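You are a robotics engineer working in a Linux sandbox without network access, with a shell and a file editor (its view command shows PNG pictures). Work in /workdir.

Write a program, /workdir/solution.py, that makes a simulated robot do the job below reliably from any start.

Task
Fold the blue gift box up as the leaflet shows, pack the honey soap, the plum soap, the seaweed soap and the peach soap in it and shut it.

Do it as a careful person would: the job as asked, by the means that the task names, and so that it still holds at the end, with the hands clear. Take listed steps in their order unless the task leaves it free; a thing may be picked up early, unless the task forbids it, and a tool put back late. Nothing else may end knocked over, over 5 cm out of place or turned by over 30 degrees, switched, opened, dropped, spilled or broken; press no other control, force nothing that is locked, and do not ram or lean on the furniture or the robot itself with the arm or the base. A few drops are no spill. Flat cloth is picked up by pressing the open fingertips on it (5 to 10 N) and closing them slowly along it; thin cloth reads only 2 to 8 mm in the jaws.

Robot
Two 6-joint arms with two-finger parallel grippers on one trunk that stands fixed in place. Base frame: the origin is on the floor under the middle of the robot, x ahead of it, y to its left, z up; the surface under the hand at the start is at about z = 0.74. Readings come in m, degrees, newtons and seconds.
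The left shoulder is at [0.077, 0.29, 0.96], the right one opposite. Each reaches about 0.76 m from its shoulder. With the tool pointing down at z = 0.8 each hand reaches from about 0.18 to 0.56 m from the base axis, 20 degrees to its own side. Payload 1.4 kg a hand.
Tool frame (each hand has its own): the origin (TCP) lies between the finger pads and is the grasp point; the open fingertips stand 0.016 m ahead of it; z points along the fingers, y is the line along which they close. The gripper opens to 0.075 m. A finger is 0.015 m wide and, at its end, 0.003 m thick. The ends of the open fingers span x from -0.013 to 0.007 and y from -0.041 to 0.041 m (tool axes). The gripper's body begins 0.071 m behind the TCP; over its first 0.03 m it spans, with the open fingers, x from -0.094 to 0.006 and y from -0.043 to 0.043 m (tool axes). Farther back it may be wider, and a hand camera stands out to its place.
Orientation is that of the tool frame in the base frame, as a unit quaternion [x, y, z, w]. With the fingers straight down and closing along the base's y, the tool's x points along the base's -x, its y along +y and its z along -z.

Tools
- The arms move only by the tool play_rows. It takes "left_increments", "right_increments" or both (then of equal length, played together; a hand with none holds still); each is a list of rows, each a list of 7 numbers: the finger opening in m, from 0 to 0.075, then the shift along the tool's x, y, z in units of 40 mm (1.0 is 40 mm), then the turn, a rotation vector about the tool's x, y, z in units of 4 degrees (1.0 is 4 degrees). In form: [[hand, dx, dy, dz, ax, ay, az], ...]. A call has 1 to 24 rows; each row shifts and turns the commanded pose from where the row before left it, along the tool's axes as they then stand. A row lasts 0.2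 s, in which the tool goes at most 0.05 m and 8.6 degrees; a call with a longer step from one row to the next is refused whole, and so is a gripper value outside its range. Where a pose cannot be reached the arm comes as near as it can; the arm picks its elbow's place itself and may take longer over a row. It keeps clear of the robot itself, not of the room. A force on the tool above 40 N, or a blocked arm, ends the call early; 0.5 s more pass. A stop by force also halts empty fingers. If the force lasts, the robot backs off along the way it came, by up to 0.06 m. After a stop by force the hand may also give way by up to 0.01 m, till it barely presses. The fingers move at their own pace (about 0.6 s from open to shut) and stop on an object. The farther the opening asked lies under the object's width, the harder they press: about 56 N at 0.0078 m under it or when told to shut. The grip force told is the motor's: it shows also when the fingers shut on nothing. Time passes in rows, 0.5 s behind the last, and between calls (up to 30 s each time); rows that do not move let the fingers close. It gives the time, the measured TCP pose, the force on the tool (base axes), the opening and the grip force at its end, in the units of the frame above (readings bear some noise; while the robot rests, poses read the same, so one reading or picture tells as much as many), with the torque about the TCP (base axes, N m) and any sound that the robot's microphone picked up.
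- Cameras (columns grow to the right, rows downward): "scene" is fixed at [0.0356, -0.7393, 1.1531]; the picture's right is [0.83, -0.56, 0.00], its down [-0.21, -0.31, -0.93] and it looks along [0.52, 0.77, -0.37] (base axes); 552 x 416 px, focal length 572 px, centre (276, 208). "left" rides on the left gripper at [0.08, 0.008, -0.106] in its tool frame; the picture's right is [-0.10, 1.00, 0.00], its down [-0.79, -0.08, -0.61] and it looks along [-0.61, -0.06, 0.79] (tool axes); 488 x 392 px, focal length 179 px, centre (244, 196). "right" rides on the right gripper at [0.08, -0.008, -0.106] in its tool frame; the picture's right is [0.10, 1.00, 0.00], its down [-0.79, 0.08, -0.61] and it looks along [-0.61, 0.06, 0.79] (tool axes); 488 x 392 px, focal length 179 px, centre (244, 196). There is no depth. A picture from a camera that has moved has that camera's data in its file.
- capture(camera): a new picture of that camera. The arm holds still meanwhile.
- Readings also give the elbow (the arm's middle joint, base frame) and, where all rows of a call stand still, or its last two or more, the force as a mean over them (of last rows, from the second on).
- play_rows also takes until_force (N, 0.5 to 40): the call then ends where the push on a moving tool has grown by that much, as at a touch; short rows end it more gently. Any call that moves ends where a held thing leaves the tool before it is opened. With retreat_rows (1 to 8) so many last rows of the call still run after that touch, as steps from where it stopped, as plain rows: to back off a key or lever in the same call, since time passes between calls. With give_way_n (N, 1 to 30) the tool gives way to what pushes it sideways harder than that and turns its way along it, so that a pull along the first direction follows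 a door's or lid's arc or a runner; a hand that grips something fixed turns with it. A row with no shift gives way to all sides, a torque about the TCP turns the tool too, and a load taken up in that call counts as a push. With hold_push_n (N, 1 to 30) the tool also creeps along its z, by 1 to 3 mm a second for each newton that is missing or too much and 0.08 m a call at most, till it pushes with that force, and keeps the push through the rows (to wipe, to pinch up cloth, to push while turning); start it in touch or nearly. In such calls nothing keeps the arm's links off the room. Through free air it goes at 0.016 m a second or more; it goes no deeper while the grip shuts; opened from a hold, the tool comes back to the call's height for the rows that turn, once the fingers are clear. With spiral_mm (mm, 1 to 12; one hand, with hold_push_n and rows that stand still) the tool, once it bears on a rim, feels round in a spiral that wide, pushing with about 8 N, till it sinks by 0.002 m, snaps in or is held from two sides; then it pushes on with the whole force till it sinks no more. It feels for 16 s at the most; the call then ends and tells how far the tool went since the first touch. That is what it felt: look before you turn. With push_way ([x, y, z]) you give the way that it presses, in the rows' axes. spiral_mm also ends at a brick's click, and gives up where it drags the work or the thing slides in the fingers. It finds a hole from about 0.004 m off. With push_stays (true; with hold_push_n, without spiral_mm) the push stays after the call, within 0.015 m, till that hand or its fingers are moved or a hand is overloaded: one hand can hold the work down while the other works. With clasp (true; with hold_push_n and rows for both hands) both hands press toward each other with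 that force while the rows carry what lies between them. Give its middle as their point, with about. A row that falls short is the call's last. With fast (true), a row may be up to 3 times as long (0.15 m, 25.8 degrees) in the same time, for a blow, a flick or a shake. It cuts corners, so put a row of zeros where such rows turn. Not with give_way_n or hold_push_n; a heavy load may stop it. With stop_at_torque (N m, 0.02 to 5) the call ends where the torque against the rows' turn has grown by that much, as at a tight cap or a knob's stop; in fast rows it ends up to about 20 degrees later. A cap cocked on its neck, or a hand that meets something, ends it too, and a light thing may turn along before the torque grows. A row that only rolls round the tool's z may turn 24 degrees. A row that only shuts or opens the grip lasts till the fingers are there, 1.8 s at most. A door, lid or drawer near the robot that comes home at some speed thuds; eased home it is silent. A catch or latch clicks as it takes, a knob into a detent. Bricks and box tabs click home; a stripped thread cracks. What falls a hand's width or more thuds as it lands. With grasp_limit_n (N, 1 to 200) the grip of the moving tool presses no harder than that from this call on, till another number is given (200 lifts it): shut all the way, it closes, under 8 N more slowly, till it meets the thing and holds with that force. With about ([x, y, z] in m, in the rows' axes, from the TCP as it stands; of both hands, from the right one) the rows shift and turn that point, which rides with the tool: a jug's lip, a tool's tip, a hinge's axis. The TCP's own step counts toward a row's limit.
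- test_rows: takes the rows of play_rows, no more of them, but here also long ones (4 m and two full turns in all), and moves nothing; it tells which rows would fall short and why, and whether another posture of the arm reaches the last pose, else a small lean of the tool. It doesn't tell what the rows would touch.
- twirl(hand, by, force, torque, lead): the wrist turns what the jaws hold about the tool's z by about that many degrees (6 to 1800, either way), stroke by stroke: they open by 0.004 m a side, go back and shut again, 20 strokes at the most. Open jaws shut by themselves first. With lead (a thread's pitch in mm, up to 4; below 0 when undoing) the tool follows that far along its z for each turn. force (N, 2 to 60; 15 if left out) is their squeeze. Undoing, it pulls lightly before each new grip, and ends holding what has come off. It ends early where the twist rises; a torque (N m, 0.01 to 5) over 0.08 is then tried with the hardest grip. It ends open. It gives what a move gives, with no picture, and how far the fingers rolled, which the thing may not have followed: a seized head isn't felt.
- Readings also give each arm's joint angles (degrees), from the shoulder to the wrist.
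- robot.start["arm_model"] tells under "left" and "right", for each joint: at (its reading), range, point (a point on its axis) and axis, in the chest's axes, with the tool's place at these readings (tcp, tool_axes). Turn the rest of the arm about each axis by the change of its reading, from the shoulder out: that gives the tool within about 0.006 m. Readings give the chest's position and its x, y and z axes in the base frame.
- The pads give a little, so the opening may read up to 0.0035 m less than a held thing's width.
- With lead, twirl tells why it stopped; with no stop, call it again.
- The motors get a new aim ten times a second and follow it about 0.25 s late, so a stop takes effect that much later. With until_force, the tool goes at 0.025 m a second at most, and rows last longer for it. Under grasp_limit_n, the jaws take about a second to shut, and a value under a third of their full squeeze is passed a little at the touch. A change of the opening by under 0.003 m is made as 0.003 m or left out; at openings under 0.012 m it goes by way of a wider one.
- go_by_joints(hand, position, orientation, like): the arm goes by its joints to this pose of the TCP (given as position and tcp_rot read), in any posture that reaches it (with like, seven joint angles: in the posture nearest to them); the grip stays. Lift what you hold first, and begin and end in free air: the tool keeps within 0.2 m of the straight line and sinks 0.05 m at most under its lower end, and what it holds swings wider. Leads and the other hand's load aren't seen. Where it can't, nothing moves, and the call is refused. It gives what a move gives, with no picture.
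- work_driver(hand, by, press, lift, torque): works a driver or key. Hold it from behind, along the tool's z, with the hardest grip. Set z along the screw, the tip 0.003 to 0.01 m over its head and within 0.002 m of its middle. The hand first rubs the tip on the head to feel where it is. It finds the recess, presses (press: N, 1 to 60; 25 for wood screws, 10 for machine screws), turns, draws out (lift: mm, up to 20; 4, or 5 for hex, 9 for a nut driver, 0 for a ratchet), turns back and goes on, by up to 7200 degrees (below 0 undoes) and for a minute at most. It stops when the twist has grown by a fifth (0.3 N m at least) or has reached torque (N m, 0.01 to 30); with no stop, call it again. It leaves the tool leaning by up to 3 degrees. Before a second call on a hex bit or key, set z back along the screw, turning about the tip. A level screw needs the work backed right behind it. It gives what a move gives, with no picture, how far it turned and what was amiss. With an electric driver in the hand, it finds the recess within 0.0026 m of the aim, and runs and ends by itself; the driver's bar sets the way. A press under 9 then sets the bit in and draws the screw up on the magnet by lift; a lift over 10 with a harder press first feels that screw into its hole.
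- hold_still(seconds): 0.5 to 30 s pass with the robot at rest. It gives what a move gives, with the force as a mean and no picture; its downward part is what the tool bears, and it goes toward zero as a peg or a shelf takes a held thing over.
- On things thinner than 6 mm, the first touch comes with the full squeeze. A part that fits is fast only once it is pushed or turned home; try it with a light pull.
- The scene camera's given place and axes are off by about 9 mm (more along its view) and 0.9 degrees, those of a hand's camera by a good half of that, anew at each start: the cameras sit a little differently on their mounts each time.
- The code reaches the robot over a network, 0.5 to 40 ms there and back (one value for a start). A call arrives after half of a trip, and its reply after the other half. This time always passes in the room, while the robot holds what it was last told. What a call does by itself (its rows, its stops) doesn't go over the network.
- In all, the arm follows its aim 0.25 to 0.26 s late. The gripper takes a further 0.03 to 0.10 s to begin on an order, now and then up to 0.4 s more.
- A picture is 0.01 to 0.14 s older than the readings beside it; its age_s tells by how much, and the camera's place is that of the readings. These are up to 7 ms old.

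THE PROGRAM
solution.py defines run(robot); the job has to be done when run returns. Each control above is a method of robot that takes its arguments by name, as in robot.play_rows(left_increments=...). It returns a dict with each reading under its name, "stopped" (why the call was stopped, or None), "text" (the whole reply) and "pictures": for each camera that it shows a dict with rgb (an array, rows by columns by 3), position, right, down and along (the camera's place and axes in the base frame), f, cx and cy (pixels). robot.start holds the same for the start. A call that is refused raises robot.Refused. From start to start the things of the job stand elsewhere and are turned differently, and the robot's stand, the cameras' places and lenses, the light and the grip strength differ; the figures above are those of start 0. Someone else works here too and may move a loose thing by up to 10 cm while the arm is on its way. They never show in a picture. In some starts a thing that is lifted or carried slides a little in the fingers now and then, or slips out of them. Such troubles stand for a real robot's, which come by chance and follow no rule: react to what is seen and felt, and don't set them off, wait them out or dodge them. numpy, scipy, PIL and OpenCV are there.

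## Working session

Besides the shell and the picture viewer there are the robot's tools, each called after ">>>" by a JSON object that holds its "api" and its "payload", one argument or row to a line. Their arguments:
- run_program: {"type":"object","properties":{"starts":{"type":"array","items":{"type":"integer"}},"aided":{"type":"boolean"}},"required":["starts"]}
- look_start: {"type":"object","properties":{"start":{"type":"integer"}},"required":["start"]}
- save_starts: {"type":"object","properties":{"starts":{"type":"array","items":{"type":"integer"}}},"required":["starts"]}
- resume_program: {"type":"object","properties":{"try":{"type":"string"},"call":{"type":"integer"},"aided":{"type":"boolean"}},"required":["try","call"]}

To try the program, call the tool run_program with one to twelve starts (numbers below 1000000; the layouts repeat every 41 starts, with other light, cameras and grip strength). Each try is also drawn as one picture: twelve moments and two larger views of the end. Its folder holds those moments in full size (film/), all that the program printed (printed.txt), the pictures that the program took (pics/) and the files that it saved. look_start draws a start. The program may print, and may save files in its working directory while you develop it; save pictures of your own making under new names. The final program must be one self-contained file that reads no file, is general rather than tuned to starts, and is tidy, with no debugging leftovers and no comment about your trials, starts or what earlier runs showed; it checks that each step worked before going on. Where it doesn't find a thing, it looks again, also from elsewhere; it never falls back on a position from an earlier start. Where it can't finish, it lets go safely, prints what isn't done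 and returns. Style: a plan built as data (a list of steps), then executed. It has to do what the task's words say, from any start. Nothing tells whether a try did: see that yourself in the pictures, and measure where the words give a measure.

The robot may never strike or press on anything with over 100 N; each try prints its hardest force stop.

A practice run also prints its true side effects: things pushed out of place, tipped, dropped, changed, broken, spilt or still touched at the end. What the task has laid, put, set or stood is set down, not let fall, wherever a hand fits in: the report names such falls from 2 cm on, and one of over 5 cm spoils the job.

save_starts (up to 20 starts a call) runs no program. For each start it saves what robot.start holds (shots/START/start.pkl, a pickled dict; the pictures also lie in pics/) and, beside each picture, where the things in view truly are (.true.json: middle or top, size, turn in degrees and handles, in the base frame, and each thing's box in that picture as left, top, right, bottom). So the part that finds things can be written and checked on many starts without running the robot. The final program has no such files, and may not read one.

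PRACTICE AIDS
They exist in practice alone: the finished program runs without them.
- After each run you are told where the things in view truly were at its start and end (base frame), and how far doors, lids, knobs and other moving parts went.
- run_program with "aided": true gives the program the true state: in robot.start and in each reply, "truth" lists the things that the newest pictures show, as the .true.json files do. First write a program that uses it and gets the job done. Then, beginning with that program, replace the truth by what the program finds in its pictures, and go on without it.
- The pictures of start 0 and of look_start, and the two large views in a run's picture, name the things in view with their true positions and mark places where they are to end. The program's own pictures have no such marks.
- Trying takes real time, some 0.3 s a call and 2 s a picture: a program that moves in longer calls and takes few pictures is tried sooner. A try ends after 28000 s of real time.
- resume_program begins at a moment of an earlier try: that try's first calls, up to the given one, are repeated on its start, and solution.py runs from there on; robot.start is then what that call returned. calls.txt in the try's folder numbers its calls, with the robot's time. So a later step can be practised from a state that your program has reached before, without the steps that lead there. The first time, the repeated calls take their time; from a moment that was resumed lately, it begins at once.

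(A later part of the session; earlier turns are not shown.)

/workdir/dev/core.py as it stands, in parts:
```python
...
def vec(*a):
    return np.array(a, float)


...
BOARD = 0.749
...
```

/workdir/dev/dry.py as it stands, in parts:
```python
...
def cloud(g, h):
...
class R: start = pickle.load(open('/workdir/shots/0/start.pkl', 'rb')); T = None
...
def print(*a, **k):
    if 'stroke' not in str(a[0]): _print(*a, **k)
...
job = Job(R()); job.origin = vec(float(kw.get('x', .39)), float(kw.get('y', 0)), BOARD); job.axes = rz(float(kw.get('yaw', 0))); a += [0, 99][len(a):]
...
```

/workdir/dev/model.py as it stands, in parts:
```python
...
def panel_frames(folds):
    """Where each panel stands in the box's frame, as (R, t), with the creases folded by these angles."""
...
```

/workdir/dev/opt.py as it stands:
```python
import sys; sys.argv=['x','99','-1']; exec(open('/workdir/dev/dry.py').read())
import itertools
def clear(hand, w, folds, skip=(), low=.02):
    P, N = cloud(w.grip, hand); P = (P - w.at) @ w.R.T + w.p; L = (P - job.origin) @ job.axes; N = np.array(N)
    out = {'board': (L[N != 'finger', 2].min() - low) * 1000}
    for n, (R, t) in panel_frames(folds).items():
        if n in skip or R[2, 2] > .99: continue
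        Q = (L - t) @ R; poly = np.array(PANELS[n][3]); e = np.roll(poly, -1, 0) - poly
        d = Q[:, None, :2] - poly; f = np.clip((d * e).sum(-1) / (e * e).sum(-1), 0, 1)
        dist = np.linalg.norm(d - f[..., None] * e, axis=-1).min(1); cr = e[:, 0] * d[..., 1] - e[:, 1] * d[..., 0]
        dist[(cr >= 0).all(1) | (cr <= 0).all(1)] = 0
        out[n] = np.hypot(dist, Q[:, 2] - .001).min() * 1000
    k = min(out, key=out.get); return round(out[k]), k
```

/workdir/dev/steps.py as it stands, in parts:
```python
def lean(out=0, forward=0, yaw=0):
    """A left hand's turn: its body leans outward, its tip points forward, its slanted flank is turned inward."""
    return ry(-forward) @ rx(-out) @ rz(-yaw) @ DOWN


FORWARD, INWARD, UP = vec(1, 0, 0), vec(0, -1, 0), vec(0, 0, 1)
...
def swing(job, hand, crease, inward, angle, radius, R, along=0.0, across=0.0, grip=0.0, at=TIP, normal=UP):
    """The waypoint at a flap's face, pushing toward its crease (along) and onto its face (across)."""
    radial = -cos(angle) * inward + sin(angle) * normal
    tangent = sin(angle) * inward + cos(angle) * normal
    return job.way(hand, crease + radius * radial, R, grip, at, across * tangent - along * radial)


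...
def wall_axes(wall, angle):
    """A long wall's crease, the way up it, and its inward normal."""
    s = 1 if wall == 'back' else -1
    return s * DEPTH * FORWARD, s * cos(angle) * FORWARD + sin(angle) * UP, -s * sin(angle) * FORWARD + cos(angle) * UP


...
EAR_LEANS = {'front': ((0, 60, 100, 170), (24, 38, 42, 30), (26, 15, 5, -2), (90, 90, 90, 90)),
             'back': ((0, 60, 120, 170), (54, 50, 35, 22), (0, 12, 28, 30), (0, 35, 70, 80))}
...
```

View /workdir/v/a.png

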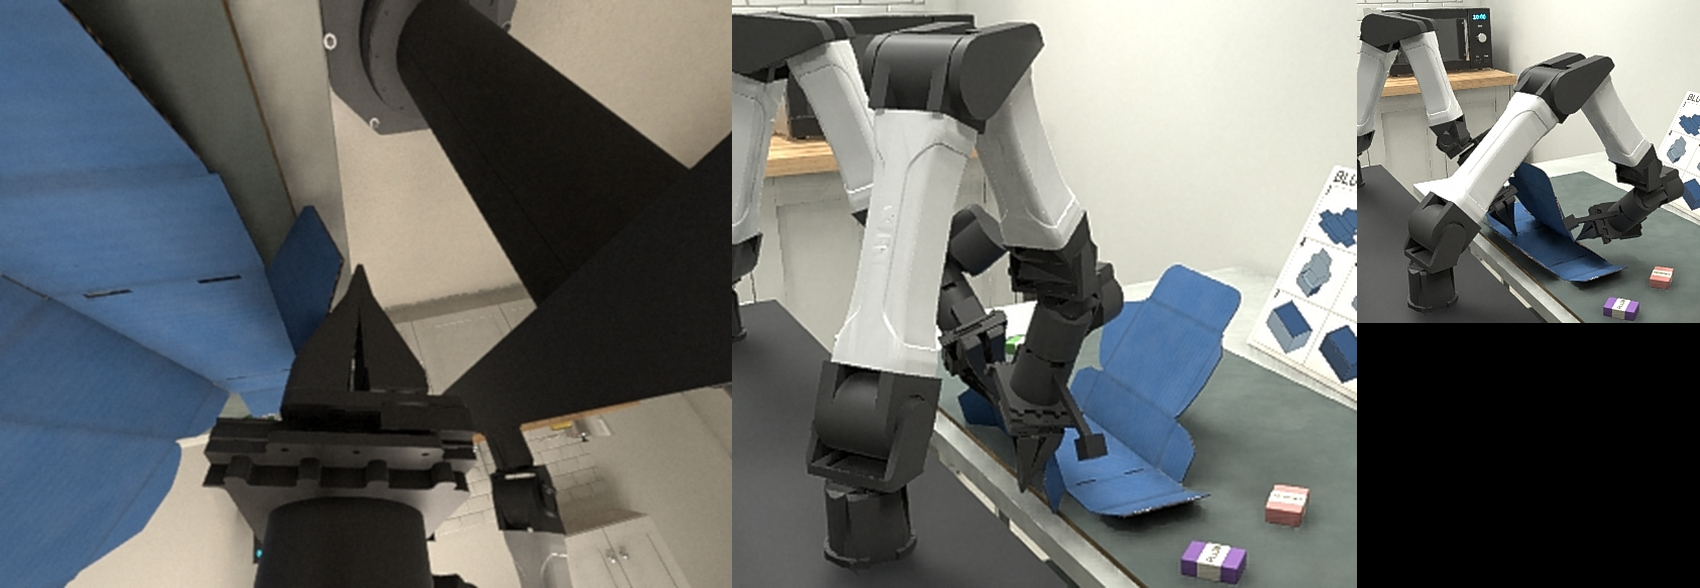

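```bash
cd /workdir && cat > /tmp/t.py <<'E'
exec(open('/workdir/dev/opt.py').read())
job.origin=vec(.39,0,BOARD)
arm=job.rig.arm['left']
wall=76
crease,up,normal=wall_axes('back',wall); crease=crease-.0935*INWARD+.026*up
for a in (-28,0,30,60,90,120,150,176):
    res=[]
    for o,f,y in itertools.product((15,25,35,45,52,58),(-5,5,15,25,35),(0,30,60,90)):
        w=swing(job,'left',crease,INWARD,a,.036,lean(o,f,y),normal=normal)
        folds={'back':wall,'lid':-12,'left wing':28,'front':90,'left front ear':91,'left inner':24,'left back ear':a+12}
        c=clear('left',w,folds,('left back ear',)+(('back',) if a>140 else ()),low=.018)
        # the tip, not the finger's body, should meet the ear
        P,N=cloud(0,'left'); L=((P-w.at)@w.R.T+w.p-job.origin); R,t=panel_frames({**folds,'left back ear':a})['left back ear']; Q=(L-t)@R
        ins=(Q[:,0]<.115)&(Q[:,1]<.147)&(Q[:,1]>.09)&(Q[:,0]>.057); lead=(Q[ins,2].max()*1000 if ins.any() else 0)
        res.append((min(c[0],22)-max(0,lead-8),o,f,y,c,round(lead)))
    res.sort(key=lambda r:-r[0]); print(a,[r[1:] for r in res[:4]])
    knots,*turns=EAR_LEANS['back']; w=swing(job,'left',crease,INWARD,a,.036,lean(*(np.interp(a,knots,t) for t in turns)),normal=normal); print('    now',clear('left',w,folds,('left back ear','back'),low=.018))
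E
python3 /tmp/t.py
```

```text
-28 [(45, -5, 0, (23, 'board'), 19), (45, 5, 0, (26, 'left wing'), 22), (45, -5, 30, (23, 'left wing'), 26), (52, -5, 0, (11, 'board'), 17)]
    now (16, 'board')
0 [(45, -5, 0, (27, 'board'), 10), (52, -5, 30, (25, 'board'), 12), (52, 5, 0, (21, 'left inner'), 12), (45, 5, 0, (28, 'left wing'), 15)]
    now (19, 'left inner')
30 [(45, -5, 0, (24, 'left wing'), 3), (45, 5, 0, (23, 'left wing'), 6), (52, 5, 0, (22, 'left inner'), 5), (52, 15, 0, (21, 'left inner'), 7)]
    now (22, 'left wing')
60 [(52, -5, 0, (21, 'left wing'), -5), (52, 5, 0, (21, 'left wing'), -4), (52, 15, 0, (21, 'left wing'), -5), (52, 25, 0, (21, 'board'), -4)]
    now (6, 'left wing')
90 [(45, 15, 90, (21, 'left front ear'), 5), (45, 25, 90, (17, 'left front ear'), 5), (35, 15, 90, (20, 'left front ear'), 11), (35, 35, 0, (16, 'left front ear'), -4)]
    now (9, 'left wing')
120 [(15, 35, 0, (18, 'left front ear'), 1), (25, 15, 90, (20, 'left wing'), 11), (25, 35, 30, (17, 'left front ear'), 1), (15, 35, 30, (19, 'left front ear'), 10)]
    now (13, 'left front ear')
150 [(15, 15, 90, (22, 'lid'), 4), (15, 25, 90, (26, 'left front ear'), -3), (15, 35, 60, (23, 'front'), 3), (25, 25, 90, (23, 'left front ear'), -4)]
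    now (18, 'left front ear')
176 [(15, 35, 90, (14, 'left front ear'), -9), (15, 25, 90, (13, 'lid'), -5), (25, 25, 90, (12, 'lid'), -4), (35, 35, 60, (11, 'lid'), -6)]
    now (15, 'lid')
```

```bash
cd /workdir; ls; ls dev; wc -l dev/*.py
```

```text
dev
pics
runs
shots
solution.py
start0
tr.py
v
coll.pkl
core.py
des.py
devtail.py
dry.py
e1.py
fitcoll.py
kin.py
lib0.py
lib1.py
log
mk.py
model.py
opt.py
rect.py
rect2.py
sheet.py
spheres.npy
steps.py
x_pry.py
x_t.py
  213 dev/core.py
    9 dev/des.py
   54 dev/devtail.py
   74 dev/dry.py
   29 dev/e1.py
   57 dev/fitcoll.py
   34 dev/kin.py
   68 dev/lib0.py
  121 dev/lib1.py
   11 dev/mk.py
   48 dev/model.py
   13 dev/opt.py
   20 dev/rect.py
    5 dev/rect2.py
   25 dev/sheet.py
  343 dev/steps.py
   25 dev/x_pry.py
   12 dev/x_t.py
 1161 total
```

```bash
cd /workdir; cat dev/core.py dev/model.py
```

```text
import math

import cv2
import numpy as np
from scipy.optimize import least_squares
from scipy.spatial.transform import Rotation


def vec(*a):
    return np.array(a, float)


def rot(axis, deg):
    x, y, z = np.asarray(axis, float) / np.linalg.norm(axis)
    k = np.array([[0, -z, y], [z, 0, -x], [-y, x, 0]])
    return np.eye(3) + sin(deg) * k + (1 - cos(deg)) * k @ k


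def sin(deg):
    return math.sin(math.radians(deg))


def cos(deg):
    return math.cos(math.radians(deg))


def rx(deg):
    return rot((1, 0, 0), deg)


def ry(deg):
    return rot((0, 1, 0), deg)


def rz(deg):
    return rot((0, 0, 1), deg)


def rotvec(R):
    return Rotation.from_matrix(R).as_rotvec()


def turned(v):
    return Rotation.from_rotvec(v).as_matrix()


def wrap(deg):
    return (deg + 180) % 360 - 180


BOARD = 0.749
HANDS = ('left', 'right')
SIDE = {'left': 1, 'right': -1}
OTHER = {'left': 'right', 'right': 'left'}
DOWN = np.diag([-1.0, 1.0, -1.0])
TIP = vec(0.002, 0, 0.016)
JOINTS = [0, 1, 3, 4, 5, 6]
JOINT_STIFFNESS = vec(80, 80, 80, 11, 10, 10)


class Trouble(Exception):
    """A move or a step did not go as planned."""


class Arm:
    """Kinematics of one arm."""

    def __init__(self, model, chest, chest_axes):
        self.at = np.array(model['at'])[JOINTS]
        self.range = np.array(model['range'])[JOINTS]
        self.point = np.array(model['point'])[JOINTS] @ chest_axes + chest
        self.axis = np.array(model['axis'])[JOINTS] @ chest_axes
        self.axis /= np.linalg.norm(self.axis, axis=1)[:, None]
        self.tcp = np.array(model['tcp']) @ chest_axes + chest
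        self.axes = Rotation.from_matrix((np.array(model['tool_axes']) @ chest_axes).T).as_matrix()

    def forward(self, q):
        R, t, points, axes = np.eye(3), np.zeros(3), [], []
        for point, axis, angle in zip(self.point, self.axis, q - self.at):
            points.append(R @ point + t)
            axes.append(R @ axis)
            turn = rot(axis, angle)
            t = t + R @ (point - turn @ point)
            R = R @ turn
        return R @ self.tcp + t, R @ self.axes, np.array(points), np.array(axes)

    def inverse(self, p, R, q):
        for _ in range(60):
            at, axes_at, points, axes = self.forward(q)
            error = np.r_[p - at, 0.2 * rotvec(R @ axes_at.T)]
            if np.linalg.norm(error) < 5e-5:
                break
            J = np.r_[np.cross(axes, at - points).T, 0.2 * axes.T]
            step = np.degrees(np.linalg.solve(J.T @ J + 1e-4 * np.eye(6), J.T @ error))
            q = np.clip(q + step * min(1, 15 / abs(step).max()), self.range[:, 0], self.range[:, 1])
        return q, np.linalg.norm(error)


class Way:
    """A waypoint: the tool's point `at` goes to p, turned as R, with that opening, pushing with `push`."""

    def __init__(self, p, R, grip=0.0, at=TIP, push=(0, 0, 0)):
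        self.p, self.R, self.grip = np.array(p, float), R, grip
        self.at, self.push = np.array(at, float), np.array(push, float)

    def but(self, shift=(0, 0, 0), **changes):
        return Way(**{**vars(self), 'p': self.p + shift, **changes})

    def toward(self, end, part):
        p = self.p + self.R @ (end.at - self.at)
        return Way(p + part * (end.p - p), self.R @ turned(part * rotvec(self.R.T @ end.R)),
                   end.grip, end.at, self.push + part * (end.push - self.push))

    def gentle(self, end, part):
        """How much of the way one row may cover, so that the fingers come down slowly on the box and the board."""
        start, here, last = (self.toward(end, f).height() for f in (0, part, 1))
        return np.interp(here, (0.02, 0.04, 0.085, 0.13), (0.005, 0.011, 0.012, 0.04)) / max(start - last, 1e-6)

    def height(self):
        tips = [TIP + (0, side * self.grip / 2, 0) - self.at for side in (-1, 1)]
        return min((self.p + self.R @ tip)[2] for tip in tips) - BOARD


class Rig:
    """Moves both hands through waypoints and keeps track of what they were told."""

    def __init__(self, robot):
        self.robot, self.last = robot, robot.start
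        chest, axes = np.array(self.last['chest position']), np.array(self.last['chest axes'])
        self.arm = {h: Arm(self.last['arm_model'][h], chest, axes) for h in HANDS}
        self.told, self.way, self.q = {}, {}, {}
        for hand in HANDS:
            self.sync(hand, min(0.075, self.opening(hand)))

    def pose(self, hand):
        return np.array(self.last[hand + '_position']), Rotation.from_quat(self.last[hand + '_tcp_rot']).as_matrix()

    def joints(self, hand):
        return np.array(self.last[hand + '_joint angles'])[JOINTS]

    def opening(self, hand):
        return self.last[hand + '_grip_width']

    def point(self, hand):
        p, R = self.pose(hand)
        return p + R @ self.way[hand].at

    def sync(self, hand, grip):
        p, R = self.told[hand] = self.pose(hand)
        self.q[hand] = self.joints(hand)
        self.way[hand] = Way(p + R @ TIP, R, grip)

    def aim(self, hand, way):
        """The pose to ask for, so that the soft joints push as the waypoint says."""
        arm, p = self.arm[hand], way.p - way.R @ way.at
        q, error = arm.inverse(p, way.R, self.q[hand])
        if error > 1e-3:
            raise Trouble('the %s hand cannot reach %s' % (hand, way.p.round(3)))
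        self.q[hand] = q
        if not way.push.any():
            return p, way.R
        a, A, points, axes = arm.forward(q)
        b, B = arm.forward(q + np.degrees(np.cross(axes, way.p - points) @ way.push / JOINT_STIFFNESS))[:2]
        return p + b - a, B @ A.T @ way.R

    def push(self, hand):
        """The force of the tool, from how far its joints trail their aim."""
        arm, q = self.arm[hand], self.joints(hand)
        a, A, points, axes = arm.forward(q)
        (p, R), (told_p, told_R) = self.pose(hand), self.told[hand]
        lag = np.radians(arm.inverse(a + told_p - p, told_R @ R.T @ A, q)[0] - q)
        weight = vec(1, 1, 1, 4, 4, 4)
        levers = np.cross(axes, a + A @ self.way[hand].at - points)
        return np.linalg.lstsq(levers * weight[:, None], weight * JOINT_STIFFNESS * lag, rcond=None)[0]

    def torque(self, hand):
        """The torque on the tool about its working point."""
        lever = self.pose(hand)[0] - self.point(hand)
        return np.array(self.last[hand + '_ft_torque']) + np.cross(lever, self.last[hand + '_ft_force'])

    def move(self, ways, step=0.03, turn=8, newton=3.0, **options):
        """Plays lists of waypoints, by hand, side by side. step, turn and newton limit the change per row."""
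        ways = {h: w if isinstance(w, list) else [w] for h, w in ways.items()}
        told, now, rows = dict(self.told), dict(self.way), {h: [] for h in ways}
        for k in range(max(map(len, ways.values()))):
            ends = {h: w[min(k, len(w) - 1)] for h, w in ways.items()}
            count = 1
            for h, end in ends.items():
                start = now[h].toward(end, 0)
                count = max(count, np.linalg.norm(end.p - start.p) / step, np.linalg.norm(end.push - start.push) / newton,
                            np.degrees(np.linalg.norm(rotvec(start.R.T @ end.R))) / turn)
            count, done = math.ceil(count - 1e-6), 0.0
            while done < 1 - 1e-6:
                done = min(1.0, done + min(1 / count, *(now[h].gentle(end, done) for h, end in ends.items())))
                aims = {h: self.aim(h, now[h].toward(end, done)) for h, end in ends.items()}
                parts = math.ceil(max(max(np.linalg.norm(p - told[h][0]) / 0.048, 1,
                                          np.degrees(np.linalg.norm(rotvec(told[h][1].T @ R))) / 8.4)
                                      for h, (p, R) in aims.items()))
                for h, (p, R) in aims.items():
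                    shift, spin, axes = (p - told[h][0]) / parts, rotvec(told[h][1].T @ R) / parts, told[h][1]
                    for _ in range(parts):
                        rows[h].append([float(ends[h].grip), *(axes.T @ shift / 0.04), *(np.degrees(spin) / 4)])
                        axes = axes @ turned(spin)
                    told[h] = p, R
            now.update(ends)
        self.told, self.way = told, now
        for i in range(0, len(next(iter(rows.values()))), 24):
            self.last = self.robot.play_rows(**{h + '_increments': r[i:i + 24] for h, r in rows.items()}, **options)
            if self.last['stopped'] or 'out of reach' in self.last['text']:
                for h in ways:
                    self.sync(h, now[h].grip)
                raise Trouble('a move ended early: %s' % (self.last['stopped'] or 'out of reach'))


# The box. Its frame: origin under the middle of the base, x toward the lid, y along the creases of the long walls.
CARD = 0.002
DEPTH, WIDTH, WALL = 0.056, 0.096, 0.06
MIRROR = np.diag([1.0, -1.0, 1.0])
EAR = [(0.057, 0.0935), (0.057, 0.142), (0.062, 0.147), (0.098, 0.147), (0.114, 0.116), (0.115, 0.0935)]


def both_sides(half):
    return half + [(x, -y) for x, y in reversed(half)]


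def make_panels():
    """name: (parent, a point of its crease, the way from the crease into the panel, outline), all as the blank lies flat."""
    panels = {
        'base': (None, (0, 0), (1, 0), both_sides([(-0.056, 0.096), (0.056, 0.096)])),
        'front': ('base', (-0.056, 0), (-1, 0), both_sides([(-0.1156, 0.0935), (-0.056, 0.0935)])),
        'back': ('base', (0.056, 0), (1, 0), both_sides([(0.056, 0.0935), (0.116, 0.0935)])),
        'lid': ('back', (0.116, 0), (1, 0), both_sides([(0.116, 0.0878), (0.2257, 0.0878)])),
        'tuck': ('lid', (0.2257, 0), (1, 0), both_sides([(0.2257, 0.086), (0.26, 0.086), (0.273, 0.08), (0.279, 0.066)])),
    }
    for side, s in SIDE.items():
        for name, parent, y, outline in (
                ('outer', 'base', 0.096, [(-0.056, 0.096), (-0.056, 0.156), (0.056, 0.156), (0.056, 0.096)]),
                ('top', side + ' outer', 0.156, [(-0.056, 0.156), (-0.056, 0.1606), (0.056, 0.1606), (0.056, 0.156)]),
                ('inner', side + ' top', 0.1606, [(-0.053, 0.1606), (-0.053, 0.2195), (0.053, 0.2195), (0.053, 0.1606)]),
                ('front ear', 'front', 0.0935, [(-x, y) for x, y in EAR]),
                ('back ear', 'back', 0.0935, EAR),
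                ('wing', 'lid', 0.0878, [(0.118, 0.0878), (0.133, 0.112), (0.152, 0.128), (0.176, 0.136), (0.202, 0.136), (0.223, 0.0878)])):
            panels[side + ' ' + name] = (parent, (0, s * y), (0, s), [(a, s * b) for a, b in outline])
    return panels


PANELS = make_panels()


def panel_frames(folds):
    """Where each panel stands in the box's frame, as (R, t), with the creases folded by these angles."""
    frames = {}
    for name, (parent, crease, outward, _) in PANELS.items():
        if parent is None:
            frames[name] = np.eye(3), np.zeros(3)
            continue
        R, t = frames[parent]
        point, turn = vec(*crease, CARD / 2), rot((outward[1], -outward[0], 0), folds.get(name, 0))
        frames[name] = R @ turn, t + R @ (point - turn @ point)
    return frames
```

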